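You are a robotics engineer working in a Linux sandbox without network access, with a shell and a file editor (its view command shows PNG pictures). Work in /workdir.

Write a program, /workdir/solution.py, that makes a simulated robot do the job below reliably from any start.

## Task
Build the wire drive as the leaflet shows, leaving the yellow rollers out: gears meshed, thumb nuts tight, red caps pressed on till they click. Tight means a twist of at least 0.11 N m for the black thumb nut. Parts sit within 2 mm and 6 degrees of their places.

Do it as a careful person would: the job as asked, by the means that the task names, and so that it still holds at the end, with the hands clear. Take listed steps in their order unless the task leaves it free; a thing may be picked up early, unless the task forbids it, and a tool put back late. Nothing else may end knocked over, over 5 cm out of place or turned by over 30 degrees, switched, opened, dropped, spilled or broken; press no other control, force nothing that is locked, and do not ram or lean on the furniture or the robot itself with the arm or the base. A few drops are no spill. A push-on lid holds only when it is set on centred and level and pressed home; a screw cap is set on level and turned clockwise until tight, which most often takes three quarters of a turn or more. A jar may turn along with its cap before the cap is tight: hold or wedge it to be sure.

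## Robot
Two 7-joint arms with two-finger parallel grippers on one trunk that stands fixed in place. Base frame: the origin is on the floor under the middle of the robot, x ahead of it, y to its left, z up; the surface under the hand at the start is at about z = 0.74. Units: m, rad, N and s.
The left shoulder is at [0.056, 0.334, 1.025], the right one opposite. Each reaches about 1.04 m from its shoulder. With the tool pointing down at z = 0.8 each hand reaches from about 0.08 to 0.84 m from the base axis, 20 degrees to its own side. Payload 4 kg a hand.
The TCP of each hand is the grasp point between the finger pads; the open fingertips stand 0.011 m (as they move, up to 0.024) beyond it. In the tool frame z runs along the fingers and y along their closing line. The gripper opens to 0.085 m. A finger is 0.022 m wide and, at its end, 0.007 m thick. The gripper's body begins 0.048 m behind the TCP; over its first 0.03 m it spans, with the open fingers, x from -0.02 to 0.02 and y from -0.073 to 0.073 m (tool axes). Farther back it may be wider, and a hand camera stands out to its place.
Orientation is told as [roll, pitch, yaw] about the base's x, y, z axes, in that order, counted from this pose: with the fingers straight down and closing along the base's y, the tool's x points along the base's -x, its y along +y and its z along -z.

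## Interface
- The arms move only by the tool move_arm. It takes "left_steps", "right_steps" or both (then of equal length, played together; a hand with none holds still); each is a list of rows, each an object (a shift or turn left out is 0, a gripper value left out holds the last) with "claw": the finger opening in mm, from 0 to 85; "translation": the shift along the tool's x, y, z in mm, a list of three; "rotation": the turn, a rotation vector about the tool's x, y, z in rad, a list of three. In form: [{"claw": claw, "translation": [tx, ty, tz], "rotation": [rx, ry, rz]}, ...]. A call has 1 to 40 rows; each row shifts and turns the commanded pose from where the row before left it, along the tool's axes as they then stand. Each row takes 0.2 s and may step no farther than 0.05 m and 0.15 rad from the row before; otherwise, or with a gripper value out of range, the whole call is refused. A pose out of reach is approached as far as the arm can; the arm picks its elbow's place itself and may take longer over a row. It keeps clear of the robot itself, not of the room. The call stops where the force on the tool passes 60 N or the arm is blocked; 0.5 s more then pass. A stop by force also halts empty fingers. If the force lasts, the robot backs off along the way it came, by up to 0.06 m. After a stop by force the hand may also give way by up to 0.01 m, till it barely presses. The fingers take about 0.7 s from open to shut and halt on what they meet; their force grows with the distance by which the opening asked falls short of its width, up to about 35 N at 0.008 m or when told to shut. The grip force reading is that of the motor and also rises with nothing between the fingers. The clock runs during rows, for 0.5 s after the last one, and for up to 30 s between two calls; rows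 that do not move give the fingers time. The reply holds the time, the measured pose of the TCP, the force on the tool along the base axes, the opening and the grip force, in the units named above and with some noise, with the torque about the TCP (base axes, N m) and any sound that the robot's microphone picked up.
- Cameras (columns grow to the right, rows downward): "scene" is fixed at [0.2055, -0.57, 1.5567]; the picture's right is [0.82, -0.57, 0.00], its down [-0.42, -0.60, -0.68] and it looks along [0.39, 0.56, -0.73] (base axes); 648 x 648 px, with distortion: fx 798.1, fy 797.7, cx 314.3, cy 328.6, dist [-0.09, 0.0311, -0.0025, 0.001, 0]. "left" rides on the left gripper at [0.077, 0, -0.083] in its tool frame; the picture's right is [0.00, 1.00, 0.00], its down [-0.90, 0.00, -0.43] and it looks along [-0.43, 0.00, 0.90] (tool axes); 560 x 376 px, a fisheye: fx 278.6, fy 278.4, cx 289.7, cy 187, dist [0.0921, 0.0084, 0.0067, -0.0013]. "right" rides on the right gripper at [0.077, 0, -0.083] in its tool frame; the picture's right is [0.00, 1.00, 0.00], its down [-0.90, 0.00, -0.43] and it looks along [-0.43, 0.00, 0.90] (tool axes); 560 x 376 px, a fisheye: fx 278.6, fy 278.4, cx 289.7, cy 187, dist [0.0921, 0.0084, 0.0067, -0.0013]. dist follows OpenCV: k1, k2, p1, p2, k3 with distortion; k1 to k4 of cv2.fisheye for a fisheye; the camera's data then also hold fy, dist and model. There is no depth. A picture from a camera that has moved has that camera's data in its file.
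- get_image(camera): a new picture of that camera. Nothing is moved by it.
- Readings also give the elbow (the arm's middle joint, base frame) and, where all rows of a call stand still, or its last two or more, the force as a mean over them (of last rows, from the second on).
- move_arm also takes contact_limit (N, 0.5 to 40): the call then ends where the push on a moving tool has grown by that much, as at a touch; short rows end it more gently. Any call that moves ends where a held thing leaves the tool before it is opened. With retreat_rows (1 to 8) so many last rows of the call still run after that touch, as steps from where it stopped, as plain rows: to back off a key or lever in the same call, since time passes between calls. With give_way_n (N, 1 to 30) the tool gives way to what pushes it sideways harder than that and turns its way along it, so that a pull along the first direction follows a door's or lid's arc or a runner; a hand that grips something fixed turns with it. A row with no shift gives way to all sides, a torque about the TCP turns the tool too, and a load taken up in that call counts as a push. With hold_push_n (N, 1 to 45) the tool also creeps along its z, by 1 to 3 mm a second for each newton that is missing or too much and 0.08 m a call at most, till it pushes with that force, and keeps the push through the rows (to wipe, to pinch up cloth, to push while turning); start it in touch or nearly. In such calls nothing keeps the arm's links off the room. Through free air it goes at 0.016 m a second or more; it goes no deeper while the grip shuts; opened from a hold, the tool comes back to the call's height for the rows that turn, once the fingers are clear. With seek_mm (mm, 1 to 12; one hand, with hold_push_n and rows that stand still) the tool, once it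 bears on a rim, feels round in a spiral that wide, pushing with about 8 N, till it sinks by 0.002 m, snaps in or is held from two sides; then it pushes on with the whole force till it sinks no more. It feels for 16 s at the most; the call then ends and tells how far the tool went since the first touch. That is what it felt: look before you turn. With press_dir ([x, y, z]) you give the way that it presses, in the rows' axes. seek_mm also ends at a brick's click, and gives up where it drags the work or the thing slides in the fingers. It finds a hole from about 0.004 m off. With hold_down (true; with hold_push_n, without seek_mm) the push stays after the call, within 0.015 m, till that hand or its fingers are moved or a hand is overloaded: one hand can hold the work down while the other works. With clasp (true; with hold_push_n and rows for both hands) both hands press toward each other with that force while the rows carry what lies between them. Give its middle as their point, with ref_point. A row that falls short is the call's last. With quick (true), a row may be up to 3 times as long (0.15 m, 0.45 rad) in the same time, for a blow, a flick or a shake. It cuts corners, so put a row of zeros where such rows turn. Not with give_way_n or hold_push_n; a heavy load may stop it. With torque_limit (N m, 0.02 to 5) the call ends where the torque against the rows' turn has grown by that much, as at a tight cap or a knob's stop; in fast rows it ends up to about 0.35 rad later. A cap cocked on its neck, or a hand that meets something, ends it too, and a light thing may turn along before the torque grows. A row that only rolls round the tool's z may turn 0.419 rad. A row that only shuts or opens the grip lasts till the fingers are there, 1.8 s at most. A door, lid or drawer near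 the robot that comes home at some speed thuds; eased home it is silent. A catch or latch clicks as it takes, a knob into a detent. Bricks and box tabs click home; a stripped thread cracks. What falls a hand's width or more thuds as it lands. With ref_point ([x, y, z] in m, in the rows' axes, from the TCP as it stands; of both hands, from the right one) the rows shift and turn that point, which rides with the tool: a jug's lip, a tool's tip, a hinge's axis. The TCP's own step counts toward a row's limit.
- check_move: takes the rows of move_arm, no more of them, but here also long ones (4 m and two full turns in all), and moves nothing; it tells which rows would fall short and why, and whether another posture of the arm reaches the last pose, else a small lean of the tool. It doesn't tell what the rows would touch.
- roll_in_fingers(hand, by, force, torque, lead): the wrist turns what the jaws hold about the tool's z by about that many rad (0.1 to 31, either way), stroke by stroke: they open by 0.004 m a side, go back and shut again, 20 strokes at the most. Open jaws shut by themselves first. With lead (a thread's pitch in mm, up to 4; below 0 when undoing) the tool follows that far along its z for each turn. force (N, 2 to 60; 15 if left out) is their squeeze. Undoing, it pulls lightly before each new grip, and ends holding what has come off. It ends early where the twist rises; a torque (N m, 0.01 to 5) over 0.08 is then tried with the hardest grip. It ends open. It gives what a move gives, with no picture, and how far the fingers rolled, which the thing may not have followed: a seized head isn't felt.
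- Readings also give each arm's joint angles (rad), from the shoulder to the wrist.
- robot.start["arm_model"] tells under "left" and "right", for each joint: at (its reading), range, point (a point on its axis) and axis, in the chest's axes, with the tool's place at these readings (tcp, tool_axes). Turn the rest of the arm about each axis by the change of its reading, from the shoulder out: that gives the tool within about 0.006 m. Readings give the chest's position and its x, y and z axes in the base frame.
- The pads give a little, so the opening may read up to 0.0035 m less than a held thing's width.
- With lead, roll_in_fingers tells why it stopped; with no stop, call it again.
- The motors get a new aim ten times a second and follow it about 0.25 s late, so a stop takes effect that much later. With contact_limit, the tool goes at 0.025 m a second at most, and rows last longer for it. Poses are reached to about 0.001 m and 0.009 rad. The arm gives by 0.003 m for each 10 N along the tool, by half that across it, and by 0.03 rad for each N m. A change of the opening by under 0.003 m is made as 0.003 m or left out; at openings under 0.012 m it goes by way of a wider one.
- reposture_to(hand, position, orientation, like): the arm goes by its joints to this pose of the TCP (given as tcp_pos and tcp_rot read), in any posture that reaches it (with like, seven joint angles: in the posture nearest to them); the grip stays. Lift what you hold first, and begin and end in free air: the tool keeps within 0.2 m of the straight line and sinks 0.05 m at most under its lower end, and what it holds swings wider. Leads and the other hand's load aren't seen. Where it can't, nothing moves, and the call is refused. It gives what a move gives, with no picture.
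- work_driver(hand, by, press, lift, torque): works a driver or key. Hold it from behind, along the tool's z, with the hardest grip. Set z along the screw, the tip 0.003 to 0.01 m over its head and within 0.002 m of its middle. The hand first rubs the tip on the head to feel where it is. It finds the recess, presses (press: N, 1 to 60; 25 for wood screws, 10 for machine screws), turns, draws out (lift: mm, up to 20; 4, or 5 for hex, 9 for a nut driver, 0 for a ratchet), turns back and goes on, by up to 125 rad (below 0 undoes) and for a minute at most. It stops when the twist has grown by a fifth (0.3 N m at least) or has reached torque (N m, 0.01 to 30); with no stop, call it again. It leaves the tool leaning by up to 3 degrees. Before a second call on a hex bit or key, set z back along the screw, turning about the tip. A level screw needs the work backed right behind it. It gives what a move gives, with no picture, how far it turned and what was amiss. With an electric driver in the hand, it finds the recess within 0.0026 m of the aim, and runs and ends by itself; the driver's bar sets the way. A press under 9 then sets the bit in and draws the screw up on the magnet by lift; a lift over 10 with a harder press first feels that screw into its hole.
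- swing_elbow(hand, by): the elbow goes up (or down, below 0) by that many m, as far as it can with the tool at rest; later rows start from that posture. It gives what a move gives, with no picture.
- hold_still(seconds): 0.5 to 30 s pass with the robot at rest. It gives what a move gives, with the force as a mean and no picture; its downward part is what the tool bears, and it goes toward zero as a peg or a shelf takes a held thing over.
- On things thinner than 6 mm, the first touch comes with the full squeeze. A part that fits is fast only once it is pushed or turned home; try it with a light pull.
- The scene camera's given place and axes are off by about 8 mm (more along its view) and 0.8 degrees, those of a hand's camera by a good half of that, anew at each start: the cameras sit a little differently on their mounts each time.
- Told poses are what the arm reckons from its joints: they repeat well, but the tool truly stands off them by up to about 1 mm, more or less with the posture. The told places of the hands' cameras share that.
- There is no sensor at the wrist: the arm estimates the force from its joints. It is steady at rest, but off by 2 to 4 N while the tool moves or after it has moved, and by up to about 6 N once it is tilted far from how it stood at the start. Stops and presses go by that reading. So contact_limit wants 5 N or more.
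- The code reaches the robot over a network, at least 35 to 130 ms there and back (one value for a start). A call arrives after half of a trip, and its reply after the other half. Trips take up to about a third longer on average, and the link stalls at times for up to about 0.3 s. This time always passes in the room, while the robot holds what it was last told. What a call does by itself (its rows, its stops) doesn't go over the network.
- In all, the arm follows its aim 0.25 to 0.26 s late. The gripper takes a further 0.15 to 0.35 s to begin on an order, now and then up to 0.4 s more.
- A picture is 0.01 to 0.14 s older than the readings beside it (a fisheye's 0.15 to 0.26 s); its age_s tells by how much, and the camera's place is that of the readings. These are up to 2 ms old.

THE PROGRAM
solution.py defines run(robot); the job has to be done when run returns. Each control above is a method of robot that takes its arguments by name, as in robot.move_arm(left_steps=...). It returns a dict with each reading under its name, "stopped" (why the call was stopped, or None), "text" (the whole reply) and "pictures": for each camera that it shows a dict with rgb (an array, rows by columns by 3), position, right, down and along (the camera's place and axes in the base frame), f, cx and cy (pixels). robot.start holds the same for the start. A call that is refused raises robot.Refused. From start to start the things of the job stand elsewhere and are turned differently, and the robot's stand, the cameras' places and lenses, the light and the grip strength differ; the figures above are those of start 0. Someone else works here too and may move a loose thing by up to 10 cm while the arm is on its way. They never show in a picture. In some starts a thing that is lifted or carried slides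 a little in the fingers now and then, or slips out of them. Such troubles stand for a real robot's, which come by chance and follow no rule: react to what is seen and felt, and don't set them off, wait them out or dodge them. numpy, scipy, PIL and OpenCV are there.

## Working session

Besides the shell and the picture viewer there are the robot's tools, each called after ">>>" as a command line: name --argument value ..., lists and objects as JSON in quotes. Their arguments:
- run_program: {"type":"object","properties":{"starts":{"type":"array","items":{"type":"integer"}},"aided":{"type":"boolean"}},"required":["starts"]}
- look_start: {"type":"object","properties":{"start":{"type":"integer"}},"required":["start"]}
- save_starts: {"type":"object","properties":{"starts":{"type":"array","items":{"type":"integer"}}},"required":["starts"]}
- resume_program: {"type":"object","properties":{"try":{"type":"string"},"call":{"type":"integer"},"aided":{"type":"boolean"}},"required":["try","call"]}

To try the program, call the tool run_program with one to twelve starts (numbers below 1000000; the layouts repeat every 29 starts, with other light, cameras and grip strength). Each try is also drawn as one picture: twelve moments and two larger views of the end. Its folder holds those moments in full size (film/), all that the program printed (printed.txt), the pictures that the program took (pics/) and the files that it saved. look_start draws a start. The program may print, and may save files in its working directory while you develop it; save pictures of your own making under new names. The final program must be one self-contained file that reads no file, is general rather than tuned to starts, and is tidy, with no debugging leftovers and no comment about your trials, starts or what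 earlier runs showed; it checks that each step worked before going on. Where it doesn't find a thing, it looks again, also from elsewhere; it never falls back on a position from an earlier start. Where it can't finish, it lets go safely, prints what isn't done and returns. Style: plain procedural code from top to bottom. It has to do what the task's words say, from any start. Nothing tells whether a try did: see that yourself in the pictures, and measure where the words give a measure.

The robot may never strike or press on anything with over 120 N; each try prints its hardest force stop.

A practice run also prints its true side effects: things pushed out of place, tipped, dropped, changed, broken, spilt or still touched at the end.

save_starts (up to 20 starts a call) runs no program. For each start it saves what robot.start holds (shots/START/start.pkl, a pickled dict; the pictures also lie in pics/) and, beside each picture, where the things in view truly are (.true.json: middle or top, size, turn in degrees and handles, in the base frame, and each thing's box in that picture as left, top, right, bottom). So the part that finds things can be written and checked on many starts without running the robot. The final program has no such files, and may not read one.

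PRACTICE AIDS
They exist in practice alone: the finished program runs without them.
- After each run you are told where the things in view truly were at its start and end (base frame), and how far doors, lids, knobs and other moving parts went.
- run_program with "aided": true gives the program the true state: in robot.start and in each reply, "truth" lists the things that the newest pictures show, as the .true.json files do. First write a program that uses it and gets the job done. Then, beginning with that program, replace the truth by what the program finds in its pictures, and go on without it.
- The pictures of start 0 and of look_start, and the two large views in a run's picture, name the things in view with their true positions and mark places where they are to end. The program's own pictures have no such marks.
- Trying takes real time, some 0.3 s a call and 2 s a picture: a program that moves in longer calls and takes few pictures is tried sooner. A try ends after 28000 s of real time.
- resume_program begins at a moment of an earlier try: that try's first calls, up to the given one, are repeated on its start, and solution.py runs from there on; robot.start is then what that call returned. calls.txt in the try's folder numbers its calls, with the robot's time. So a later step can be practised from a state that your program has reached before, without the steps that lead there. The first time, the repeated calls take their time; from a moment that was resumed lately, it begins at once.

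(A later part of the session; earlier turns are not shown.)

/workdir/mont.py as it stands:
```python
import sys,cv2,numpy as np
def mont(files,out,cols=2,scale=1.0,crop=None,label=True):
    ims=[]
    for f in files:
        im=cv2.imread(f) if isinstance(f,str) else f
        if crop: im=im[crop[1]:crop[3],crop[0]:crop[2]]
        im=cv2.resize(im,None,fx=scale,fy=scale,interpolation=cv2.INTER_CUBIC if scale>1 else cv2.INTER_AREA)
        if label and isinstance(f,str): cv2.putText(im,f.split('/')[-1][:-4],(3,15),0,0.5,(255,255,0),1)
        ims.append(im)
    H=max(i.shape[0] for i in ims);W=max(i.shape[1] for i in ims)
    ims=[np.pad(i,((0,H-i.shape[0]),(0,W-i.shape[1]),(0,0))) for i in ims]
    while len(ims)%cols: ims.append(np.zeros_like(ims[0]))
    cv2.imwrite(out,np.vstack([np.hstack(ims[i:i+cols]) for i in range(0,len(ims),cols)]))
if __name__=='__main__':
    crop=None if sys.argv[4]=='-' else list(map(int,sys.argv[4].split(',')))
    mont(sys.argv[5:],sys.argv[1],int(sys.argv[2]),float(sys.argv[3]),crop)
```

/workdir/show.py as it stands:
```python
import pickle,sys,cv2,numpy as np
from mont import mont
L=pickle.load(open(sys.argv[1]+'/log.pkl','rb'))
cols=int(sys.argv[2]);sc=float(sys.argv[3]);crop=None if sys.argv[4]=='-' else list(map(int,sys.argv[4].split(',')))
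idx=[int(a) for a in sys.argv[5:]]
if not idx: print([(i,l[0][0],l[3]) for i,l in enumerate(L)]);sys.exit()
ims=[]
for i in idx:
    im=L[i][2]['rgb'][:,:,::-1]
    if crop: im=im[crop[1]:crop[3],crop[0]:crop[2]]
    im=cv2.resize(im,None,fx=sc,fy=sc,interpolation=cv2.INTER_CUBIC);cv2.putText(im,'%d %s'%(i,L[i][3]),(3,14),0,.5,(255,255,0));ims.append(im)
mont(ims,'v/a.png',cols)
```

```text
truly, at the end (base frame, m): drive gear middle [0.426, 0.089, 0.75], turned 178.0 degrees; grooved blue roller middle [0.634, -0.144, 0.746], turned -135.0 degrees; drive gear middle [0.646, 0.211, 0.75], turned 170.0 degrees; grooved blue roller middle [0.393, -0.118, 0.746], turned -24.0 degrees; drive gear middle [0.518, 0.34, 0.75], turned 178.0 degrees; plain black roller middle [0.388, -0.212, 0.746], turned -130.0 degrees; drive gear middle [0.428, 0.02, 0.75], turned -167.0 degrees; plain black roller middle [0.514, 0.201, 0.746], turned 105.0 degrees; brass wire guide middle [0.714, 0.342, 0.754], turned -149.0 degrees; black thumb nut middle [0.726, 0.109, 0.753], turned 107.0 degrees; red axle cap middle [0.756, 0.25, 0.746], turned 38.0 degrees; black thumb nut middle [0.634, 0.131, 0.753], turned -8.0 degrees; red axle cap middle [0.556, -0.088, 0.746], turned -126.0 degrees; silver nozzle middle [0.55, -0.53, 0.897], turned -90.0 degrees; grooved yellow roller middle [0.525, -0.22, 0.746], turned -90.0 degrees; grooved yellow roller middle [0.593, -0.22, 0.746], turned -90.0 degrees
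ft l 155.2 [0.7544, 0.2496, 0.8702] [0.002, -0.004, 0.181] w 0.0228 40.6 [0.037, 1.178, -0.407, 0.461, 0.379, 1.534, 2.745] 
carry l 157.3 [0.7549, 0.2493, 0.8706] [0.002, -0.004, 0.19] w 0.0228 40.4 [0.038, 1.182, -0.405, 0.45, 0.377, 1.541, 2.74] 
back dz 0.2 l 160.5 [0.7555, 0.2504, 0.7664] [0.002, 0.0, 0.183] w 0.0228 40.5 [0.017, 1.269, -0.394, 0.599, 0.391, 1.318, 2.714] 
shut grooved blue roller r 176.2 [0.6344, -0.1452, 0.7649] [-0.003, -0.005, 0.016] w 0.0348 39.9 [0.089, 1.037, -0.475, 1.213, 0.492, 0.998, 2.532] 
lift r 178.6 [0.6337, -0.1445, 0.87] [-0.002, -0.007, 0.015] w 0.0348 39.9 [0.077, 0.904, -0.527, 1.129, 0.442, 1.208, 2.573] 
carry r 180.5 [0.6336, -0.1452, 0.8694] [-0.002, 0.0, 0.01] w 0.0348 40.1 [0.084, 0.904, -0.506, 1.122, 0.421, 1.213, 2.583] 
back dz -0.4 r 183.7 [0.6341, -0.1446, 0.7648] [-0.002, 0.002, 0.01] w 0.0348 40.2 [0.093, 1.038, -0.466, 1.206, 0.478, 1.005, 2.538] 
shut grooved blue roller r 194.8 [0.3918, -0.1189, 0.7652] [0.0, 0.001, 0.271] w 0.0353 39.4 [0.236, 0.723, -0.471, 2.021, 0.623, 0.543, 2.26] 
lift r 197.1 [0.3917, -0.1193, 0.8699] [0.0, -0.002, 0.262] w 0.0353 40.0 [0.105, 0.522, -0.642, 1.934, 0.421, 0.82, 2.428] 
carry r 199.1 [0.3927, -0.119, 0.8698] [0.002, 0.0, 0.27] w 0.0353 39.9 [0.093, 0.529, -0.656, 1.929, 0.429, 0.826, 2.431] 
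back dz -0.1 r 202.3 [0.3923, -0.119, 0.7651] [0.002, 0.0, 0.262] w 0.0353 39.7 [0.241, 0.719, -0.457, 2.023, 0.606, 0.534, 2.271] 
shut plain black roller r 212.5 [0.3871, -0.2118, 0.7645] [0.002, -0.003, 0.044] w 0.0348 40.5 [0.068, 0.651, -0.379, 2.178, 0.6, 0.407, 2.251] 
lift r 214.9 [0.3866, -0.2115, 0.8702] [0.002, -0.003, 0.044] w 0.0348 40.1 [-0.126, 0.426, -0.616, 2.077, 0.361, 0.738, 2.466] 
carry r 216.8 [0.387, -0.2122, 0.87] [0.0, -0.004, 0.046] w 0.0348 40.2 [-0.129, 0.429, -0.623, 2.077, 0.372, 0.742, 2.459] 
back dz -0.4 r 220.1 [0.3871, -0.2119, 0.7648] [-0.002, 0.0, 0.046] w 0.0348 40.3 [0.065, 0.653, -0.38, 2.173, 0.593, 0.417, 2.262] 
shut red axle cap r 238.0 [0.5561, -0.0881, 0.7661] [0.0, -0.002, 1.466] w 0.0228 40.7 [0.747, 0.929, 0.534, 1.468, -0.55, 0.895, -1.717] 
lift r 240.4 [0.556, -0.0875, 0.8698] [0.0, -0.002, 1.458] w 0.0228 39.6 [0.778, 0.782, 0.6, 1.388, -0.461, 1.114, -1.794] 
carry r 242.3 [0.556, -0.0879, 0.8699] [0.0, -0.002, 1.458] w 0.0228 40.4 [0.785, 0.785, 0.618, 1.388, -0.473, 1.117, -1.784] 
back dz -0.1 r 245.5 [0.5558, -0.0885, 0.7661] [0.003, 0.002, 1.466] w 0.0228 40.4 [0.749, 0.93, 0.541, 1.464, -0.553, 0.904, -1.716]

start 7: the program ran to its end; ended at 228 s after 166 calls; force stops 0; side effects: none; picture: runs/011_start7/film.png
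truly, at the start (base frame, m): drive gear middle [0.633, -0.132, 0.75], turned 158.0 degrees; grooved blue roller middle [0.651, 0.048, 0.746], turned -137.0 degrees; drive gear middle [0.447, 0.093, 0.75], turned 67.0 degrees; grooved blue roller middle [0.428, -0.255, 0.746], turned 125.0 degrees; drive gear middle [0.632, 0.145, 0.75], turned 63.0 degrees; plain black roller middle [0.487, -0.168, 0.746], turned -128.0 degrees; drive gear middle [0.703, 0.16, 0.75], turned 42.0 degrees; plain black roller middle [0.469, 0.015, 0.746], turned -90.0 degrees; brass wire guide middle [0.513, 0.268, 0.754], turned -93.0 degrees; black thumb nut middle [0.588, 0.25, 0.753], turned 116.0 degrees; red axle cap middle [0.806, -0.204, 0.746], turned -28.0 degrees; black thumb nut middle [0.355, 0.198, 0.753], turned 47.0 degrees; red axle cap middle [0.644, -0.23, 0.746], turned -167.0 degrees; grooved yellow roller middle [0.525, -0.27, 0.746], turned -90.0 degrees; grooved yellow roller middle [0.593, -0.27, 0.746], turned -90.0 degrees; copper contact tip middle [0.55, -0.58, 0.927], turned -90.0 degrees
truly, at the end (base frame, m): drive gear middle [0.632, -0.131, 0.75], turned 154.0 degrees; grooved blue roller middle [0.651, 0.048, 0.746], turned -137.0 degrees; drive gear middle [0.447, 0.093, 0.75], turned 67.0 degrees; grooved blue roller middle [0.429, -0.255, 0.746], turned 129.0 degrees; drive gear middle [0.632, 0.145, 0.75], turned 68.0 degrees; plain black roller middle [0.487, -0.168, 0.746], turned -128.0 degrees; drive gear middle [0.703, 0.161, 0.75], turned 39.0 degrees; plain black roller middle [0.469, 0.012, 0.746], turned -91.0 degrees; brass wire guide middle [0.513, 0.268, 0.754], turned -93.0 degrees; black thumb nut middle [0.588, 0.251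, 0.753], turned 114.0 degrees; red axle cap middle [0.806, -0.204, 0.746], turned -28.0 degrees; black thumb nut middle [0.355, 0.198, 0.753], turned 47.0 degrees; red axle cap middle [0.644, -0.23, 0.746], turned -167.0 degrees; grooved yellow roller middle [0.525, -0.27, 0.746], turned -90.0 degrees; silver nozzle middle [0.55, -0.58, 0.897], turned -90.0 degrees; burnt insulator middle [0.53, -0.47, 0.746], turned -90.0 degrees
0.876, -0.415, 1.51, 0.428, 0.846, 2.512] 
lift l 139.0 [0.5882, 0.2497, 0.87] [0.0, -0.001, 0.152] w 0.024 26.5 [-0.12, 0.75, -0.48, 1.433, 0.372, 1.047, 2.555] 
carry l 140.8 [0.5879, 0.2504, 0.8701] [0.0, -0.001, 0.152] w 0.024 26.4 [-0.115, 0.747, -0.464, 1.435, 0.36, 1.044, 2.566] 
back dz 0.3 l 143.6 [0.5884, 0.2502, 0.7814] [0.0, 0.0, 0.143] w 0.024 26.1 [-0.093, 0.876, -0.421, 1.506, 0.429, 0.85, 2.519] 
shut black thumb nut l 153.2 [0.3556, 0.1979, 0.7814] [0.005, 0.005, -0.128] w 0.0236 26.7 [0.106, 0.59, -0.421, 2.236, 0.583, 0.429, 2.264] 
lift l 155.2 [0.3548, 0.1978, 0.8704] [0.002, -0.002, -0.119] w 0.0236 26.0 [-0.072, 0.382, -0.625, 2.145, 0.344, 0.71, 2.478] 
carry l 157.1 [0.355, 0.1978, 0.87] [0.002, 0.0, -0.121] w 0.0236 26.6 [-0.079, 0.386, -0.635, 2.145, 0.351, 0.712, 2.47] 
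back dz 0.4 l 159.8 [0.355, 0.198, 0.7815] [0.002, 0.0, -0.121] w 0.0236 26.2 [0.106, 0.586, -0.419, 2.241, 0.592, 0.419, 2.248] 
shut drive gear r 176.4 [0.6335, -0.1324, 0.7742] [0.0, 0.004, 2.046] w 0.018 23.6 [0.532, 0.995, 0.419, 1.215, -0.408, 1.012, -1.164] 
lift r 178.4 [0.6332, -0.1323, 0.8701] [0.0, 0.004, 2.046] w 0.018 24.3 [0.538, 0.874, 0.447, 1.131, -0.36, 1.21, -1.204] 
carry r 180.2 [0.6328, -0.1321, 0.8698] [0.0, 0.004, 2.046] w 0.018 23.6 [0.536, 0.873, 0.442, 1.133, -0.354, 1.206, -1.206] 
back dz 0.4 r 183.2 [0.6329, -0.1319, 0.7748] [0.0, 0.004, 2.046] w 0.018 24.2 [0.525, 0.991, 0.403, 1.215, -0.394, 1.011, -1.176] 
shut grooved blue roller r 198.8 [0.4279, -0.2548, 0.765] [-0.003, 0.0, -0.1] w 0.0352 26.3 [-0.101, 0.691, -0.426, 2.08, 0.602, 0.492, 2.262] 
lift r 201.0 [0.4275, -0.2551, 0.8704] [-0.005, 0.0, -0.1] w 0.0348 26.1 [-0.251, 0.483, -0.618, 1.986, 0.393, 0.794, 2.447] 
carry r 202.8 [0.4278, -0.2546, 0.8697] [0.0, -0.005, -0.101] w 0.0348 25.1 [-0.262, 0.483, -0.628, 1.993, 0.4, 0.782, 2.442] 
back dz 0.4 r 205.8 [0.4285, -0.2548, 0.7656] [0.0, -0.001, -0.1] w 0.0348 25.8 [-0.098, 0.688, -0.417, 2.084, 0.586, 0.483, 2.279] 
shut red axle cap r 215.8 [0.6437, -0.2294, 0.766] [0.0, 0.0, -0.129] w 0.0228 26.3 [-0.072, 1.021, -0.494, 1.26, 0.506, 0.983, 2.51] 
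lift r 218.1 [0.6442, -0.2301, 0.8701] [0.0, 0.0, -0.131] w 0.0228 26.6 [-0.087, 0.89, -0.548, 1.171, 0.45, 1.196, 2.557] 
carry r 219.9 [0.644, -0.2298, 0.8702] [0.0, 0.0, -0.129] w 0.0228 26.3 [-0.089, 0.89, -0.553, 1.171, 0.454, 1.197, 2.555] 
back dz -0.2 r 222.9 [0.6439, -0.2293, 0.766] [0.0, 0.0, -0.129] w 0.0228 26.6 [-0.075, 1.025, -0.504, 1.258, 0.518, 0.986, 2.503]

start 9: the program ran to its end; ended at 265 s after 184 calls; force stops 0; side effects: none; picture: runs/011_start9/film.png
truly, at the start (base frame, m): drive gear middle [0.678, 0.149, 0.75], turned -82.0 degrees; grooved blue roller middle [0.579, 0.221, 0.746], turned 179.0 degrees; drive gear middle [0.633, 0.292, 0.75], turned -36.0 degrees; grooved blue roller middle [0.536, -0.15, 0.746], turned -32.0 degrees; drive gear middle [0.405, 0.14, 0.75], turned -48.0 degrees; plain black roller middle [0.464, 0.046, 0.746], turned 4.0 degrees; drive gear middle [0.79, 0.05, 0.75], turned 63.0 degrees; plain black roller middle [0.532, -0.029, 0.746], turned -104.0 degrees; brass wire guide middle [0.502, 0.202, 0.754], turned 149.0 degrees; black thumb nut middle [0.547, 0.127, 0.753], turned 55.0 degrees; red axle cap middle [0.678, -0.176, 0.746], turned 44.0 degrees; black thumb nut middle [0.555, 0.299, 0.753], turned 171.0 degrees; red axle cap middle [0.459, -0.104, 0.746], turned -13.0 degrees; grooved yellow roller middle [0.575, -0.27, 0.746], turned -90.0 degrees; grooved yellow roller middle [0.643, -0.27, 0.746], turned -90.0 degrees
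truly, at the end (base frame, m): drive gear middle [0.678, 0.149, 0.75], turned -81.0 degrees; grooved blue roller middle [0.58, 0.222, 0.746], turned 178.0 degrees; drive gear middle [0.633, 0.292, 0.75], turned -35.0 degrees; grooved blue roller middle [0.536, -0.15, 0.746], turned -32.0 degrees; drive gear middle [0.406, 0.14, 0.75], turned -48.0 degrees; plain black roller middle [0.465, 0.046, 0.746], turned 4.0 degrees; drive gear middle [0.79, 0.05, 0.75], turned 63.0 degrees; plain black roller middle [0.533, -0.029, 0.746], turned -104.0 degrees; brass wire guide middle [0.502, 0.202, 0.754], turned 149.0 degrees; black thumb nut middle [0.547, 0.127, 0.753], turned 55.0 degrees; red axle cap middle [0.678, -0.176, 0.746], turned 45.0 degrees; black thumb nut middle [0.555, 0.3, 0.753], turned 171.0 degrees; red axle cap middle [0.459, -0.104, 0.746], turned -13.0 degrees; grooved yellow roller middle [0.575, -0.27, 0.746], turned -90.0 degrees; burnt insulator middle [0.58, -0.47, 0.746], turned -90.0 degrees; silver nozzle middle [0.6, -0.58, 0.897], turned -90.0 degrees
165.4 [0.5017, 0.2021, 0.8703] [0.003, -0.002, 2.606] w 0.012 22.4 [0.332, 0.552, 0.079, 1.724, -0.058, 0.871, 0.309] 
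carry l 167.4 [0.5022, 0.202, 0.8698] [-0.003, 0.0, 2.597] w 0.012 22.9 [0.33, 0.552, 0.073, 1.726, -0.045, 0.866, 0.305] 
back dz -0.1 l 170.3 [0.5017, 0.202, 0.7804] [-0.003, 0.0, 2.597] w 0.012 22.9 [0.333, 0.709, 0.079, 1.803, -0.082, 0.632, 0.335] 
shut black thumb nut l 182.8 [0.5548, 0.2991, 0.7813] [-0.002, 0.0, 0.239] w 0.024 29.2 [-0.211, 0.82, -0.442, 1.656, 0.463, 0.771, 2.459] 
lift l 184.9 [0.5557, 0.299, 0.8703] [0.004, 0.002, 0.237] w 0.024 29.8 [-0.241, 0.682, -0.496, 1.573, 0.372, 0.983, 2.534] 
carry l 186.8 [0.555, 0.2984, 0.8706] [0.004, 0.002, 0.237] w 0.024 28.8 [-0.244, 0.684, -0.504, 1.576, 0.377, 0.984, 2.527] 
back dz -0.2 l 189.8 [0.5548, 0.2992, 0.7809] [-0.002, -0.002, 0.239] w 0.024 29.2 [-0.211, 0.819, -0.442, 1.658, 0.464, 0.768, 2.459] 
shut plain black roller r 203.0 [0.532, -0.0283, 0.7646] [-0.007, -0.003, 0.215] w 0.0356 25.2 [0.351, 0.946, -0.407, 1.408, 0.44, 0.878, 2.466] 
lift r 205.4 [0.5317, -0.0291, 0.8707] [-0.001, -0.007, 0.215] w 0.0356 25.8 [0.316, 0.799, -0.478, 1.332, 0.384, 1.094, 2.513] 
carry r 207.3 [0.5315, -0.0289, 0.8699] [-0.002, -0.003, 0.213] w 0.0356 26.1 [0.321, 0.799, -0.468, 1.328, 0.374, 1.098, 2.519] 
back dz -0.2 r 210.4 [0.5325, -0.0288, 0.765] [-0.002, -0.003, 0.213] w 0.0356 25.3 [0.34, 0.948, -0.421, 1.408, 0.447, 0.878, 2.463] 
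shut red axle cap r 227.8 [0.6776, -0.1765, 0.7655] [-0.002, 0.0, 1.906] w 0.0228 30.0 [0.468, 1.089, 0.541, 1.066, -0.534, 1.112, -1.178] 
lift r 230.2 [0.6773, -0.1759, 0.8704] [-0.002, 0.0, 1.906] w 0.0228 29.3 [0.476, 0.969, 0.595, 0.974, -0.497, 1.321, -1.213] 
carry r 232.1 [0.6774, -0.1761, 0.8701] [-0.002, 0.0, 1.906] w 0.0228 29.2 [0.473, 0.967, 0.585, 0.974, -0.489, 1.318, -1.218] 
back dz 0.0 r 235.2 [0.6781, -0.1762, 0.7662] [-0.002, 0.0, 1.906] w 0.0228 29.7 [0.476, 1.093, 0.562, 1.063, -0.555, 1.121, -1.168] 
shut red axle cap r 252.7 [0.4592, -0.1038, 0.7663] [-0.004, 0.002, 0.215] w 0.0228 29.3 [0.246, 0.791, -0.412, 1.796, 0.487, 0.661, 2.414] 
lift r 255.0 [0.4587, -0.1043, 0.87] [0.002, -0.002, 0.215] w 0.0228 29.7 [0.159, 0.618, -0.539, 1.717, 0.384, 0.909, 2.501] 
carry r 257.0 [0.4592, -0.1041, 0.8695] [0.002, -0.002, 0.215] w 0.0228 29.5 [0.166, 0.616, -0.529, 1.717, 0.379, 0.908, 2.508] 
back dz -0.1 r 260.1 [0.4587, -0.1042, 0.7661] [0.002, 0.002, 0.215] w 0.0228 29.5 [0.232, 0.792, -0.431, 1.799, 0.504, 0.661, 2.402]

start 12: the program ran to its end; ended at 157 s after 117 calls; force stops 0; side effects: none; picture: runs/011_start12/film.png
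truly, at the start (base frame, m): drive gear middle [0.479, -0.088, 0.75], turned 39.0 degrees; grooved blue roller middle [0.549, -0.111, 0.746], turned 151.0 degrees; drive gear middle [0.436, 0.237, 0.75], turned 124.0 degrees; grooved blue roller middle [0.798, -0.244, 0.746], turned 13.0 degrees; drive gear middle [0.599, 0.092, 0.75], turned 164.0 degrees; plain black roller middle [0.42, -0.16, 0.746], turned -106.0 degrees; drive gear middle [0.446, -0.005, 0.75], turned -16.0 degrees; plain black roller middle [0.751, -0.059, 0.746], turned -28.0 degrees; brass wire guide middle [0.633, 0.317, 0.754], turned -157.0 degrees; black thumb nut middle [0.604, 0.211, 0.753], turned -51.0 degrees; red axle cap middle [0.462, 0.064, 0.746], turned -139.0 degrees; black thumb nut middle [0.546, 0.17, 0.753], turned 76.0 degrees; red axle cap middle [0.684, -0.061, 0.746], turned 87.0 degrees; grooved yellow roller middle [0.525, -0.27, 0.746], turned -90.0 degrees; grooved yellow roller middle [0.593, -0.27, 0.746], turned -90.0 degrees; silver nozzle middle [0.55, -0.58, 0.897], turned -90.0 degrees
truly, at the end (base frame, m): drive gear middle [0.479, -0.088, 0.75], turned 39.0 degrees; grooved blue roller middle [0.549, -0.111, 0.746], turned 151.0 degrees; drive gear middle [0.437, 0.236, 0.75], turned 124.0 degrees; grooved blue roller middle [0.798, -0.244, 0.746], turned 13.0 degrees; drive gear middle [0.599, 0.092, 0.75], turned 164.0 degrees; plain black roller middle [0.42, -0.16, 0.746], turned -106.0 degrees; drive gear middle [0.423, 0.053, 0.75], turned -15.0 degrees; plain black roller middle [0.751, -0.059, 0.746], turned -28.0 degrees; brass wire guide middle [0.634, 0.318, 0.754], turned -157.0 degrees; black thumb nut middle [0.605, 0.21, 0.753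], turned -51.0 degrees; red axle cap middle [0.462, 0.064, 0.746], turned -139.0 degrees; black thumb nut middle [0.546, 0.17, 0.753], turned 77.0 degrees; red axle cap middle [0.684, -0.061, 0.746], turned 87.0 degrees; grooved yellow roller middle [0.525, -0.27, 0.746], turned -90.0 degrees; silver nozzle middle [0.55, -0.58, 0.897], turned -90.0 degrees; burnt insulator middle [0.53, -0.47, 0.746], turned -90.0 degrees
.953, 0.396, 0.805, 2.452] 
carry l 65.6 [0.436, 0.2372, 0.8696] [0.002, -0.003, 0.058] w 0.0188 35.4 [-0.19, 0.499, -0.595, 1.953, 0.386, 0.801, 2.463] 
back dz -0.2 l 68.7 [0.4362, 0.2368, 0.7742] [0.0, -0.002, 0.058] w 0.0188 35.9 [-0.07, 0.684, -0.44, 2.04, 0.564, 0.532, 2.306] 
shut drive gear l 84.3 [0.5986, 0.092, 0.7737] [-0.005, 0.0, -1.849] w 0.0188 36.0 [0.644, 0.97, 0.457, 1.293, -0.452, 0.986, -1.403] 
lift l 86.3 [0.599, 0.0922, 0.87] [0.0, 0.0, -1.847] w 0.0188 35.6 [0.665, 0.845, 0.515, 1.218, -0.41, 1.178, -1.435] 
carry l 88.1 [0.5988, 0.0918, 0.8699] [0.0, 0.0, -1.847] w 0.0188 35.6 [0.663, 0.845, 0.51, 1.218, -0.405, 1.176, -1.44] 
back dz 0.2 l 91.0 [0.5988, 0.0916, 0.7746] [0.0, 0.0, -1.847] w 0.0188 35.4 [0.648, 0.967, 0.461, 1.297, -0.456, 0.979, -1.4] 
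shut brass wire guide l 105.2 [0.6323, 0.3172, 0.7805] [0.002, 0.002, 0.396] w 0.012 31.6 [-0.201, 0.948, -0.426, 1.342, 0.428, 0.944, 2.424] 
lift l 107.2 [0.6333, 0.3168, 0.8697] [0.0, 0.002, 0.396] w 0.012 32.0 [-0.216, 0.833, -0.475, 1.262, 0.382, 1.136, 2.461] 
carry l 109.0 [0.633, 0.3169, 0.8697] [0.0, 0.002, 0.405] w 0.012 31.6 [-0.208, 0.827, -0.454, 1.264, 0.365, 1.131, 2.464] 
back dz 0.3 l 111.7 [0.6327, 0.3175, 0.7808] [0.002, 0.002, 0.405] w 0.012 31.9 [-0.195, 0.946, -0.417, 1.342, 0.417, 0.942, 2.423] 
shut black thumb nut l 120.4 [0.6042, 0.2113, 0.7808] [0.002, -0.003, 0.086] w 0.0236 35.1 [-0.044, 0.929, -0.48, 1.414, 0.489, 0.915, 2.485] 
lift l 122.4 [0.6044, 0.2111, 0.8701] [-0.002, 0.003, 0.085] w 0.0236 35.0 [-0.072, 0.815, -0.541, 1.328, 0.428, 1.117, 2.538] 
carry l 124.2 [0.604, 0.2112, 0.8702] [-0.002, 0.002, 0.084] w 0.0236 35.6 [-0.075, 0.815, -0.548, 1.333, 0.435, 1.114, 2.532] 
back dz 0.1 l 127.7 [0.6047, 0.2101, 0.7812] [0.0, 0.002, 0.084] w 0.0236 35.7 [-0.042, 0.93, -0.476, 1.407, 0.478, 0.923, 2.496] 
shut black thumb nut l 137.0 [0.5457, 0.1702, 0.7809] [-0.002, 0.0, -0.019] w 0.0236 35.4 [0.012, 0.862, -0.51, 1.595, 0.527, 0.824, 2.423] 
lift l 139.0 [0.5456, 0.1703, 0.87] [-0.002, 0.0, -0.019] w 0.0236 35.0 [-0.019, 0.728, -0.569, 1.52, 0.433, 1.021, 2.498] 
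carry l 140.8 [0.546, 0.1698, 0.8703] [-0.002, 0.0, -0.019] w 0.0236 35.5 [-0.023, 0.731, -0.578, 1.518, 0.438, 1.025, 2.492] 
back dz -0.0 l 143.7 [0.5461, 0.1702, 0.7811] [-0.002, 0.0, -0.019] w 0.0236 34.6 [0.012, 0.862, -0.51, 1.593, 0.527, 0.826, 2.423] 
MOVED drive gear r 153.1 [0.4461, -0.005, 0.8049] [0.005, 0.0, -0.044] w 0.034 0.0 [0.41, 0.796, -0.471, 1.611, 0.447, 0.84, 2.037]

start 14: the program ran to its end; ended at 203 s after 153 calls; force stops 0; side effects: none; picture: runs/011_start14/film.png
truly, at the start (base frame, m): drive gear middle [0.424, 0.319, 0.75], turned 94.0 degrees; grooved blue roller middle [0.655, -0.209, 0.746], turned 119.0 degrees; drive gear middle [0.57, -0.117, 0.75], turned 168.0 degrees; grooved blue roller middle [0.665, -0.082, 0.746], turned -13.0 degrees; drive gear middle [0.475, 0.21, 0.75], turned 130.0 degrees; plain black roller middle [0.406, -0.075, 0.746], turned 86.0 degrees; drive gear middle [0.423, 0.106, 0.75], turned -99.0 degrees; plain black roller middle [0.4, 0.01, 0.746], turned -26.0 degrees; brass wire guide middle [0.578, 0.241, 0.754], turned 124.0 degrees; black thumb nut middle [0.608, 0.04, 0.753], turned -178.0 degrees; red axle cap middle [0.465, -0.125, 0.746], turned -91.0 degrees; black thumb nut middle [0.68, 0.071, 0.753], turned 63.0 degrees; red axle cap middle [0.475, 0.108, 0.746], turned 160.0 degrees; grooved yellow roller middle [0.475, -0.27, 0.746], turned -90.0 degrees; grooved yellow roller middle [0.543, -0.27, 0.746], turned -90.0 degrees
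truly, at the end (base frame, m): grooved blue roller middle [0.655, -0.21, 0.746], turned 119.0 degrees; drive gear middle [0.569, -0.116, 0.75], turned 168.0 degrees; grooved blue roller middle [0.665, -0.082, 0.746], turned -13.0 degrees; drive gear middle [0.475, 0.21, 0.75], turned 130.0 degrees; plain black roller middle [0.407, -0.075, 0.746], turned 85.0 degrees; drive gear middle [0.423, 0.106, 0.75], turned -99.0 degrees; plain black roller middle [0.401, 0.01, 0.746], turned -25.0 degrees; brass wire guide middle [0.578, 0.241, 0.754], turned 124.0 degrees; black thumb nut middle [0.608, 0.04, 0.753], turned -178.0 degrees; red axle cap middle [0.465, -0.125, 0.746], turned -91.0 degrees; black thumb nut middle [0.68, 0.072, 0.753], turned 63.0 degrees; red axle cap middle [0.475, 0.108, 0.746], turned 160.0 degrees; grooved yellow roller middle [0.475, -0.27, 0.746], turned -90.0 degrees; silver nozzle middle [0.5, -0.58, 0.897], turned -90.0 degrees; grooved yellow roller middle [0.543, -0.27, 0.746], turned -90.0 degrees; burnt insulator middle [0.48, -0.47, 0.746], turned -90.0 degrees
91, 0.976] 
lift l 109.9 [0.5785, 0.2411, 0.8709] [-0.004, -0.002, 2.161] w 0.012 26.5 [0.314, 0.681, 0.243, 1.484, -0.176, 1.0, 0.953] 
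carry l 111.7 [0.5779, 0.2405, 0.8704] [0.003, 0.004, 2.163] w 0.012 26.2 [0.314, 0.681, 0.25, 1.485, -0.192, 0.998, 0.967] 
back dz 0.8 l 114.4 [0.578, 0.2409, 0.7813] [0.002, 0.003, 2.169] w 0.012 26.3 [0.29, 0.813, 0.209, 1.56, -0.22, 0.789, 0.981] 
shut black thumb nut l 126.4 [0.68, 0.0711, 0.7807] [0.003, 0.002, -0.096] w 0.024 29.6 [0.307, 1.145, -0.264, 0.81, 0.258, 1.213, 2.726] 
lift l 128.4 [0.6802, 0.071, 0.8697] [0.003, 0.002, -0.096] w 0.024 29.6 [0.312, 1.063, -0.281, 0.702, 0.251, 1.401, 2.742] 
carry l 130.2 [0.6798, 0.0709, 0.87] [-0.005, -0.005, -0.094] w 0.024 28.9 [0.311, 1.051, -0.265, 0.726, 0.23, 1.381, 2.749] 
back dz 0.2 l 133.1 [0.6799, 0.0716, 0.7813] [-0.003, 0.002, -0.096] w 0.024 29.5 [0.304, 1.143, -0.262, 0.817, 0.251, 1.208, 2.731] 
shut grooved blue roller r 146.4 [0.6553, -0.2091, 0.7649] [0.004, 0.0, -0.096] w 0.0356 25.3 [0.063, 1.011, -0.283, 1.196, 0.286, 0.972, 2.665] 
lift r 148.6 [0.6543, -0.2089, 0.8702] [0.004, 0.0, -0.096] w 0.0356 25.4 [0.063, 0.874, -0.293, 1.11, 0.239, 1.185, 2.7] 
carry r 150.4 [0.6553, -0.2087, 0.8699] [0.004, 0.0, -0.096] w 0.0356 25.7 [0.058, 0.88, -0.307, 1.107, 0.25, 1.189, 2.693] 
back dz 0.4 r 153.3 [0.6552, -0.2089, 0.7656] [-0.005, 0.0, -0.096] w 0.0356 25.7 [0.075, 1.009, -0.264, 1.194, 0.276, 0.974, 2.669] 
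shut drive gear r 168.1 [0.5701, -0.1168, 0.7741] [0.003, 0.003, 2.007] w 0.0188 25.2 [0.744, 0.942, 0.641, 1.459, -0.628, 0.953, -1.066] 
lift r 170.1 [0.5707, -0.1169, 0.8698] [0.003, 0.003, 2.007] w 0.0188 25.4 [0.768, 0.81, 0.698, 1.381, -0.531, 1.145, -1.138] 
carry r 171.9 [0.5702, -0.1173, 0.8698] [-0.003, -0.002, 2.007] w 0.0188 25.2 [0.771, 0.808, 0.709, 1.389, -0.548, 1.141, -1.122] 
back dz 0.1 r 174.8 [0.57, -0.1168, 0.7745] [0.003, 0.003, 2.007] w 0.0188 25.3 [0.742, 0.941, 0.632, 1.459, -0.621, 0.951, -1.073] 
shut plain black roller r 191.2 [0.4056, -0.0752, 0.7655] [-0.002, -0.002, 0.52] w 0.0356 25.5 [0.377, 0.744, -0.379, 1.904, 0.478, 0.581, 2.592] 
lift r 193.4 [0.4058, -0.0752, 0.8702] [-0.002, -0.002, 0.52] w 0.0356 25.8 [0.272, 0.56, -0.525, 1.815, 0.363, 0.86, 2.69] 
carry r 195.2 [0.4067, -0.075, 0.8703] [0.0, 0.002, 0.518] w 0.0356 26.0 [0.276, 0.564, -0.518, 1.808, 0.354, 0.866, 2.697] 
back dz 0.2 r 198.1 [0.4063, -0.0748, 0.7654] [0.0, 0.003, 0.518] w 0.0356 25.6 [0.37, 0.749, -0.387, 1.897, 0.478, 0.592, 2.592]

start 17: the program ran to its end; ended at 172 s after 126 calls; force stops 0; side effects: none; picture: runs/011_start17/film.png
truly, at the start (base frame, m): drive gear middle [0.605, 0.236, 0.75], turned -175.0 degrees; grooved blue roller middle [0.74, 0.007, 0.746], turned -73.0 degrees; drive gear middle [0.428, -0.036, 0.75], turned 167.0 degrees; grooved blue roller middle [0.546, -0.129, 0.746], turned 50.0 degrees; drive gear middle [0.677, 0.094, 0.75], turned -101.0 degrees; plain black roller middle [0.732, -0.11, 0.746], turned -68.0 degrees; drive gear middle [0.751, 0.188, 0.75], turned 78.0 degrees; plain black roller middle [0.486, -0.132, 0.746], turned -2.0 degrees; brass wire guide middle [0.486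, 0.182, 0.754], turned -132.0 degrees; black thumb nut middle [0.508, 0.263, 0.753], turned -166.0 degrees; red axle cap middle [0.537, 0.107, 0.746], turned -88.0 degrees; black thumb nut middle [0.65, -0.067, 0.753], turned 104.0 degrees; red axle cap middle [0.474, -0.236, 0.746], turned -176.0 degrees; grooved yellow roller middle [0.525, -0.27, 0.746], turned -90.0 degrees; grooved yellow roller middle [0.593, -0.27, 0.746], turned -90.0 degrees
truly, at the end (base frame, m): grooved blue roller middle [0.74, 0.007, 0.746], turned -73.0 degrees; drive gear middle [0.428, -0.035, 0.75], turned 167.0 degrees; grooved blue roller middle [0.546, -0.129, 0.746], turned 50.0 degrees; drive gear middle [0.678, 0.095, 0.75], turned -100.0 degrees; plain black roller middle [0.732, -0.11, 0.746], turned -68.0 degrees; drive gear middle [0.751, 0.188, 0.75], turned 78.0 degrees; plain black roller middle [0.486, -0.132, 0.746], turned -2.0 degrees; brass wire guide middle [0.487, 0.182, 0.754], turned -132.0 degrees; black thumb nut middle [0.507, 0.263, 0.753], turned -166.0 degrees; red axle cap middle [0.537, 0.107, 0.746], turned -88.0 degrees; black thumb nut middle [0.65, -0.067, 0.753], turned 104.0 degrees; red axle cap middle [0.475, -0.235, 0.746], turned -174.0 degrees; grooved yellow roller middle [0.525, -0.27, 0.746], turned -90.0 degrees; copper contact tip middle [0.55, -0.58, 0.927], turned -90.0 degrees; silver nozzle middle [0.55, -0.58, 0.897], turned -90.0 degrees; burnt insulator middle [0.53, -0.47, 0.746], turned -90.0 degrees
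-0.981] 
lift l 88.5 [0.6774, 0.0943, 0.8699] [0.0, -0.002, -2.373] w 0.0179 20.3 [0.469, 1.009, 0.316, 0.806, -0.276, 1.358, -1.005] 
carry l 90.5 [0.6764, 0.094, 0.8694] [-0.005, 0.003, -2.373] w 0.0179 20.4 [0.482, 1.011, 0.34, 0.806, -0.288, 1.363, -1.002] 
back dz 0.1 l 93.8 [0.677, 0.0947, 0.7745] [-0.002, -0.005, -2.363] w 0.0179 20.8 [0.478, 1.11, 0.316, 0.906, -0.312, 1.168, -0.984] 
shut brass wire guide l 106.9 [0.4864, 0.182, 0.7805] [-0.002, -0.002, 0.84] w 0.012 19.0 [0.108, 0.733, -0.339, 1.824, 0.38, 0.648, 1.628] 
lift l 109.0 [0.4863, 0.1818, 0.8703] [0.002, 0.007, 0.838] w 0.012 19.7 [0.04, 0.585, -0.433, 1.738, 0.295, 0.888, 1.705] 
carry l 110.9 [0.486, 0.1823, 0.8698] [-0.002, -0.002, 0.838] w 0.012 19.6 [0.042, 0.581, -0.435, 1.747, 0.307, 0.878, 1.693] 
back dz 0.0 l 114.0 [0.4869, 0.1818, 0.7805] [0.002, -0.002, 0.838] w 0.012 19.6 [0.11, 0.733, -0.335, 1.819, 0.374, 0.653, 1.639] 
shut black thumb nut l 123.6 [0.5081, 0.263, 0.7816] [0.002, -0.002, 0.154] w 0.0239 24.7 [-0.166, 0.764, -0.476, 1.812, 0.524, 0.695, 2.379] 
lift l 125.7 [0.508, 0.2626, 0.8703] [0.002, -0.002, 0.154] w 0.0239 24.4 [-0.236, 0.62, -0.586, 1.733, 0.421, 0.916, 2.463] 
carry l 127.7 [0.5085, 0.2633, 0.8701] [0.002, -0.002, 0.154] w 0.0239 24.3 [-0.243, 0.623, -0.593, 1.733, 0.428, 0.916, 2.459] 
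back dz 0.4 l 130.6 [0.5079, 0.2635, 0.7815] [0.002, -0.002, 0.154] w 0.0239 23.2 [-0.178, 0.77, -0.497, 1.812, 0.545, 0.702, 2.36] 
shut drive gear r 143.1 [0.4279, -0.0359, 0.7741] [-0.002, 0.0, 0.183] w 0.0189 24.3 [0.318, 0.831, -0.565, 1.747, 0.621, 0.75, 2.121] 
lift r 145.2 [0.4281, -0.0364, 0.8696] [-0.002, 0.0, 0.183] w 0.0189 23.9 [0.244, 0.684, -0.684, 1.667, 0.504, 0.976, 2.215] 
carry r 147.2 [0.4278, -0.0362, 0.87] [-0.002, 0.0, 0.183] w 0.0189 24.6 [0.255, 0.679, -0.668, 1.667, 0.492, 0.97, 2.225] 
back dz 0.0 r 150.4 [0.4277, -0.0357, 0.7744] [-0.002, 0.0, 0.183] w 0.0189 24.2 [0.319, 0.829, -0.564, 1.747, 0.618, 0.75, 2.124] 
shut red axle cap r 160.9 [0.4741, -0.2363, 0.7655] [0.0, 0.002, -0.077] w 0.0228 24.3 [-0.113, 0.766, -0.494, 1.915, 0.606, 0.614, 2.292] 
lift r 163.3 [0.4742, -0.236, 0.8705] [0.0, 0.002, -0.077] w 0.0228 24.8 [-0.209, 0.579, -0.63, 1.826, 0.431, 0.878, 2.44] 
carry r 165.2 [0.4739, -0.2357, 0.8694] [-0.002, -0.002, -0.077] w 0.0228 24.6 [-0.211, 0.581, -0.635, 1.831, 0.442, 0.874, 2.429] 
back dz 0.0 r 168.3 [0.4741, -0.236, 0.7662] [-0.001, -0.002, -0.077] w 0.0228 24.9 [-0.11, 0.763, -0.492, 1.916, 0.607, 0.614, 2.29]

start 20: the program ran to its end; ended at 255 s after 189 calls; force stops 0; side effects: none; picture: runs/011_start20/film.png
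truly, at the start (base frame, m): drive gear middle [0.621, -0.121, 0.75], turned 89.0 degrees; grooved blue roller middle [0.579, 0.145, 0.746], turned -161.0 degrees; drive gear middle [0.331, 0.22, 0.75], turned -3.0 degrees; grooved blue roller middle [0.351, -0.306, 0.746], turned 138.0 degrees; drive gear middle [0.557, 0.028, 0.75], turned 1.0 degrees; plain black roller middle [0.422, 0.002, 0.746], turned 26.0 degrees; drive gear middle [0.463, 0.12, 0.75], turned 156.0 degrees; plain black roller middle [0.646, 0.148, 0.746], turned -5.0 degrees; brass wire guide middle [0.301, 0.132, 0.754], turned -102.0 degrees; black thumb nut middle [0.363, 0.026, 0.753], turned -122.0 degrees; red axle cap middle [0.348, -0.146, 0.746], turned -139.0 degrees; black thumb nut middle [0.62, 0.049, 0.753], turned 175.0 degrees; red axle cap middle [0.478, 0.036, 0.746], turned -81.0 degrees; grooved yellow roller middle [0.475, -0.32, 0.746], turned -90.0 degrees; grooved yellow roller middle [0.543, -0.32, 0.746], turned -90.0 degrees
truly, at the end (base frame, m): drive gear middle [0.621, -0.121, 0.75], turned 89.0 degrees; grooved blue roller middle [0.579, 0.145, 0.746], turned -161.0 degrees; drive gear middle [0.332, 0.22, 0.75], turned -4.0 degrees; grooved blue roller middle [0.351, -0.306, 0.746], turned 138.0 degrees; drive gear middle [0.557, 0.028, 0.75], turned 1.0 degrees; plain black roller middle [0.423, 0.002, 0.746], turned 26.0 degrees; drive gear middle [0.464, 0.12, 0.75], turned 156.0 degrees; plain black roller middle [0.646, 0.148, 0.746], turned -5.0 degrees; brass wire guide middle [0.301, 0.131, 0.754], turned -102.0 degrees; black thumb nut middle [0.364, 0.025, 0.753], turned -122.0 degrees; red axle cap middle [0.349, -0.147, 0.746], turned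 -140.0 degrees; black thumb nut middle [0.619, 0.048, 0.753], turned 175.0 degrees; red axle cap middle [0.478, 0.036, 0.746], turned -81.0 degrees; grooved yellow roller middle [0.475, -0.32, 0.746], turned -90.0 degrees; grooved yellow roller middle [0.543, -0.32, 0.746], turned -90.0 degrees; burnt insulator middle [0.48, -0.52, 0.746], turned -90.0 degrees
0.361, 0.667] 
lift l 165.9 [0.3011, 0.1319, 0.87] [-0.002, 0.002, 1.358] w 0.0119 30.8 [0.302, 0.33, -0.473, 2.185, 0.239, 0.672, 0.843] 
carry l 167.7 [0.3016, 0.1318, 0.8701] [0.0, -0.004, 1.363] w 0.0119 30.2 [0.307, 0.332, -0.471, 2.18, 0.243, 0.679, 0.833] 
back dz -0.4 l 170.4 [0.3005, 0.1323, 0.7801] [0.0, -0.002, 1.363] w 0.0119 30.4 [0.473, 0.553, -0.283, 2.283, 0.442, 0.356, 0.646] 
shut black thumb nut l 181.8 [0.3629, 0.0259, 0.7817] [0.0, 0.001, -0.495] w 0.0241 40.1 [0.298, 0.822, -0.749, 1.885, 0.799, 0.766, 2.136] 
lift l 183.8 [0.3626, 0.0257, 0.8707] [0.0, 0.001, -0.495] w 0.0241 39.1 [0.208, 0.684, -0.897, 1.805, 0.639, 0.974, 2.264] 
carry l 185.6 [0.363, 0.0263, 0.8696] [0.002, -0.002, -0.504] w 0.0241 38.5 [0.208, 0.686, -0.899, 1.808, 0.648, 0.97, 2.262] 
back dz 0.4 l 188.4 [0.3639, 0.0257, 0.7815] [0.002, 0.0, -0.504] w 0.0241 39.2 [0.297, 0.826, -0.756, 1.885, 0.812, 0.771, 2.133] 
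shut black thumb nut l 204.3 [0.6202, 0.0495, 0.781] [0.0, -0.002, -2.311] w 0.0235 39.1 [0.56, 1.011, 0.222, 1.101, -0.218, 1.052, -1.164] 
lift l 206.3 [0.6202, 0.0493, 0.8699] [0.0, -0.002, -2.311] w 0.0235 39.0 [0.562, 0.908, 0.236, 1.014, -0.197, 1.241, -1.182] 
carry l 208.1 [0.6195, 0.0492, 0.87] [0.0, 0.003, -2.318] w 0.0235 39.4 [0.576, 0.904, 0.26, 1.023, -0.211, 1.236, -1.168] 
back dz -0.3 l 210.8 [0.6201, 0.0488, 0.7808] [0.0, 0.003, -2.309] w 0.0235 38.8 [0.574, 1.011, 0.243, 1.103, -0.234, 1.052, -1.159] 
shut grooved blue roller r 226.4 [0.3515, -0.3057, 0.765] [0.0, -0.002, -0.218] w 0.0357 33.6 [0.024, 0.564, -0.072, 2.36, 0.18, 0.223, 2.663] 
lift r 228.6 [0.3511, -0.3058, 0.8703] [0.0, -0.002, -0.218] w 0.0357 34.0 [-0.101, 0.262, -0.218, 2.246, 0.094, 0.641, 2.74] 
carry r 230.4 [0.3511, -0.3059, 0.8698] [0.0, -0.002, -0.218] w 0.0357 33.9 [-0.075, 0.262, -0.185, 2.248, 0.082, 0.637, 2.756] 
back dz -0.3 r 233.3 [0.3511, -0.3057, 0.7649] [0.0, 0.0, -0.217] w 0.0357 34.4 [0.014, 0.564, -0.086, 2.36, 0.208, 0.223, 2.635] 
shut red axle cap r 243.1 [0.348, -0.146, 0.7659] [0.002, -0.005, 0.272] w 0.0228 39.3 [0.403, 0.616, -0.218, 2.203, 0.372, 0.353, 2.484] 
lift r 245.4 [0.3476, -0.1458, 0.8701] [0.0, 0.0, 0.265] w 0.0228 39.9 [0.274, 0.372, -0.375, 2.096, 0.206, 0.709, 2.625] 
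carry r 247.2 [0.348, -0.146, 0.8697] [0.0, 0.002, 0.265] w 0.0228 39.2 [0.26, 0.375, -0.391, 2.096, 0.216, 0.709, 2.615] 
back dz -0.4 r 250.2 [0.3484, -0.1461, 0.7658] [0.002, -0.003, 0.272] w 0.0228 39.3 [0.401, 0.616, -0.218, 2.201, 0.372, 0.354, 2.484]

start 28: the program ran to its end; ended at 171 s after 138 calls; force stops 0; side effects: none; picture: runs/011_start28/film.png
truly, at the start (base frame, m): drive gear middle [0.513, -0.13, 0.75], turned -97.0 degrees; grooved blue roller middle [0.727, -0.211, 0.746], turned -6.0 degrees; drive gear middle [0.696, 0.243, 0.75], turned -15.0 degrees; grooved blue roller middle [0.735, 0.098, 0.746], turned -133.0 degrees; drive gear middle [0.749, -0.078, 0.75], turned 85.0 degrees; plain black roller middle [0.762, 0.0, 0.746], turned -57.0 degrees; drive gear middle [0.738, 0.349, 0.75], turned -140.0 degrees; plain black roller middle [0.593, 0.262, 0.746], turned 149.0 degrees; brass wire guide middle [0.777, 0.15, 0.754], turned -150.0 degrees; black thumb nut middle [0.59, 0.377, 0.753], turned 157.0 degrees; red axle cap middle [0.556, 0.128, 0.746], turned -139.0 degrees; black thumb nut middle [0.646, 0.341, 0.753], turned -86.0 degrees; red axle cap middle [0.599, -0.076, 0.746], turned -131.0 degrees; grooved yellow roller middle [0.575, -0.22, 0.746], turned -90.0 degrees; grooved yellow roller middle [0.643, -0.22, 0.746], turned -90.0 degrees; burnt insulator middle [0.58, -0.42, 0.746], turned -90.0 degrees
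truly, at the end (base frame, m): drive gear middle [0.513, -0.131, 0.75], turned -99.0 degrees; grooved blue roller middle [0.727, -0.21, 0.746], turned -6.0 degrees; drive gear middle [0.696, 0.243, 0.75], turned -15.0 degrees; grooved blue roller middle [0.735, 0.098, 0.746], turned -133.0 degrees; drive gear middle [0.749, -0.078, 0.75], turned 85.0 degrees; plain black roller middle [0.762, 0.0, 0.746], turned -57.0 degrees; drive gear middle [0.73, 0.344, 0.75], turned -139.0 degrees; plain black roller middle [0.593, 0.261, 0.746], turned 149.0 degrees; brass wire guide middle [0.777, 0.15, 0.754], turned -150.0 degrees; black thumb nut middle [0.591, 0.377, 0.753], turned 156.0 degrees; red axle cap middle [0.556, 0.128, 0.746], turned -139.0 degrees; black thumb nut middle [0.646, 0.341, 0.753], turned -86.0 degrees; red axle cap middle [0.599, -0.076, 0.746], turned -131.0 degrees; silver nozzle middle [0.6, -0.53, 0.897], turned -90.0 degrees; grooved yellow roller middle [0.575, -0.22, 0.746], turned -90.0 degrees; burnt insulator middle [0.58, -0.42, 0.746], turned -90.0 degrees
37, 1.504, 0.365, 0.806, 2.564] 
lift l 95.5 [0.5928, 0.2618, 0.8703] [0.0, 0.0, 0.172] w 0.0352 30.8 [-0.105, 0.742, -0.407, 1.421, 0.314, 1.042, 2.604] 
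carry l 97.4 [0.5933, 0.2616, 0.8699] [0.0, 0.0, 0.172] w 0.0352 31.0 [-0.096, 0.742, -0.393, 1.421, 0.304, 1.04, 2.613] 
back dz 0.0 l 100.4 [0.5935, 0.2619, 0.7652] [0.0, 0.0, 0.172] w 0.0352 30.5 [-0.073, 0.895, -0.347, 1.503, 0.375, 0.81, 2.555] 
shut black thumb nut l 108.9 [0.5897, 0.3771, 0.7809] [0.0, 0.0, 0.392] w 0.0241 30.8 [-0.274, 0.853, -0.318, 1.518, 0.326, 0.822, 2.585] 
lift l 111.0 [0.59, 0.3762, 0.8702] [0.0, 0.0, 0.392] w 0.0241 30.7 [-0.29, 0.723, -0.349, 1.442, 0.269, 1.025, 2.63] 
carry l 112.8 [0.59, 0.3768, 0.8697] [0.0, 0.0, 0.392] w 0.0241 30.7 [-0.297, 0.726, -0.36, 1.443, 0.278, 1.025, 2.623] 
back dz -0.1 l 115.6 [0.5896, 0.377, 0.781] [0.0, 0.0, 0.392] w 0.0241 30.3 [-0.265, 0.85, -0.302, 1.518, 0.311, 0.82, 2.597] 
shut black thumb nut l 123.8 [0.646, 0.3412, 0.781] [0.002, -0.002, 0.316] w 0.0237 30.7 [-0.18, 0.949, -0.314, 1.286, 0.314, 0.951, 2.632] 
lift l 125.8 [0.6457, 0.3411, 0.8702] [0.002, -0.002, 0.316] w 0.0237 30.7 [-0.194, 0.836, -0.353, 1.21, 0.288, 1.143, 2.656] 
carry l 127.6 [0.6461, 0.3406, 0.8697] [0.002, -0.002, 0.316] w 0.0237 30.3 [-0.197, 0.84, -0.363, 1.208, 0.297, 1.145, 2.649] 
back dz 0.3 l 130.4 [0.6459, 0.3414, 0.7814] [0.001, 0.0, 0.316] w 0.0237 30.5 [-0.192, 0.955, -0.339, 1.286, 0.34, 0.958, 2.616] 
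shut drive gear r 143.1 [0.5126, -0.1295, 0.774] [0.005, -0.002, 0.114] w 0.0185 29.5 [0.096, 0.85, -0.518, 1.663, 0.555, 0.773, 2.384] 
lift r 145.2 [0.5131, -0.1306, 0.8695] [0.005, -0.002, 0.12] w 0.0185 29.6 [0.049, 0.703, -0.597, 1.585, 0.445, 0.99, 2.48] 
carry r 147.0 [0.5127, -0.131, 0.8697] [0.005, 0.002, 0.119] w 0.0185 29.6 [0.042, 0.707, -0.606, 1.581, 0.45, 0.997, 2.477] 
back dz -0.2 r 150.0 [0.5126, -0.1306, 0.7742] [-0.003, 0.005, 0.112] w 0.0185 30.3 [0.099, 0.853, -0.518, 1.655, 0.553, 0.792, 2.382] 
shut grooved blue roller r 159.4 [0.7271, -0.2104, 0.7647] [-0.002, -0.002, -0.124] w 0.0356 32.0 [0.03, 1.208, -0.473, 0.782, 0.471, 1.229, 2.641] 
lift r 161.6 [0.7272, -0.2107, 0.8695] [0.0, 0.005, -0.124] w 0.0356 32.4 [0.044, 1.112, -0.492, 0.644, 0.438, 1.456, 2.684] 
carry r 163.5 [0.7276, -0.2116, 0.8705] [0.0, -0.002, -0.124] w 0.0356 32.3 [0.042, 1.105, -0.492, 0.658, 0.44, 1.443, 2.681] 
back dz -0.4 r 166.4 [0.7269, -0.2103, 0.7648] [0.0, -0.002, -0.124] w 0.0356 31.8 [0.028, 1.206, -0.469, 0.784, 0.466, 1.227, 2.642]
```

```bash
cd /workdir && python3 show.py runs/010_start1 3 0.8 - 0 1 9 10 2 3 4 5 6 7 8 11
```

```text
(no output)
```

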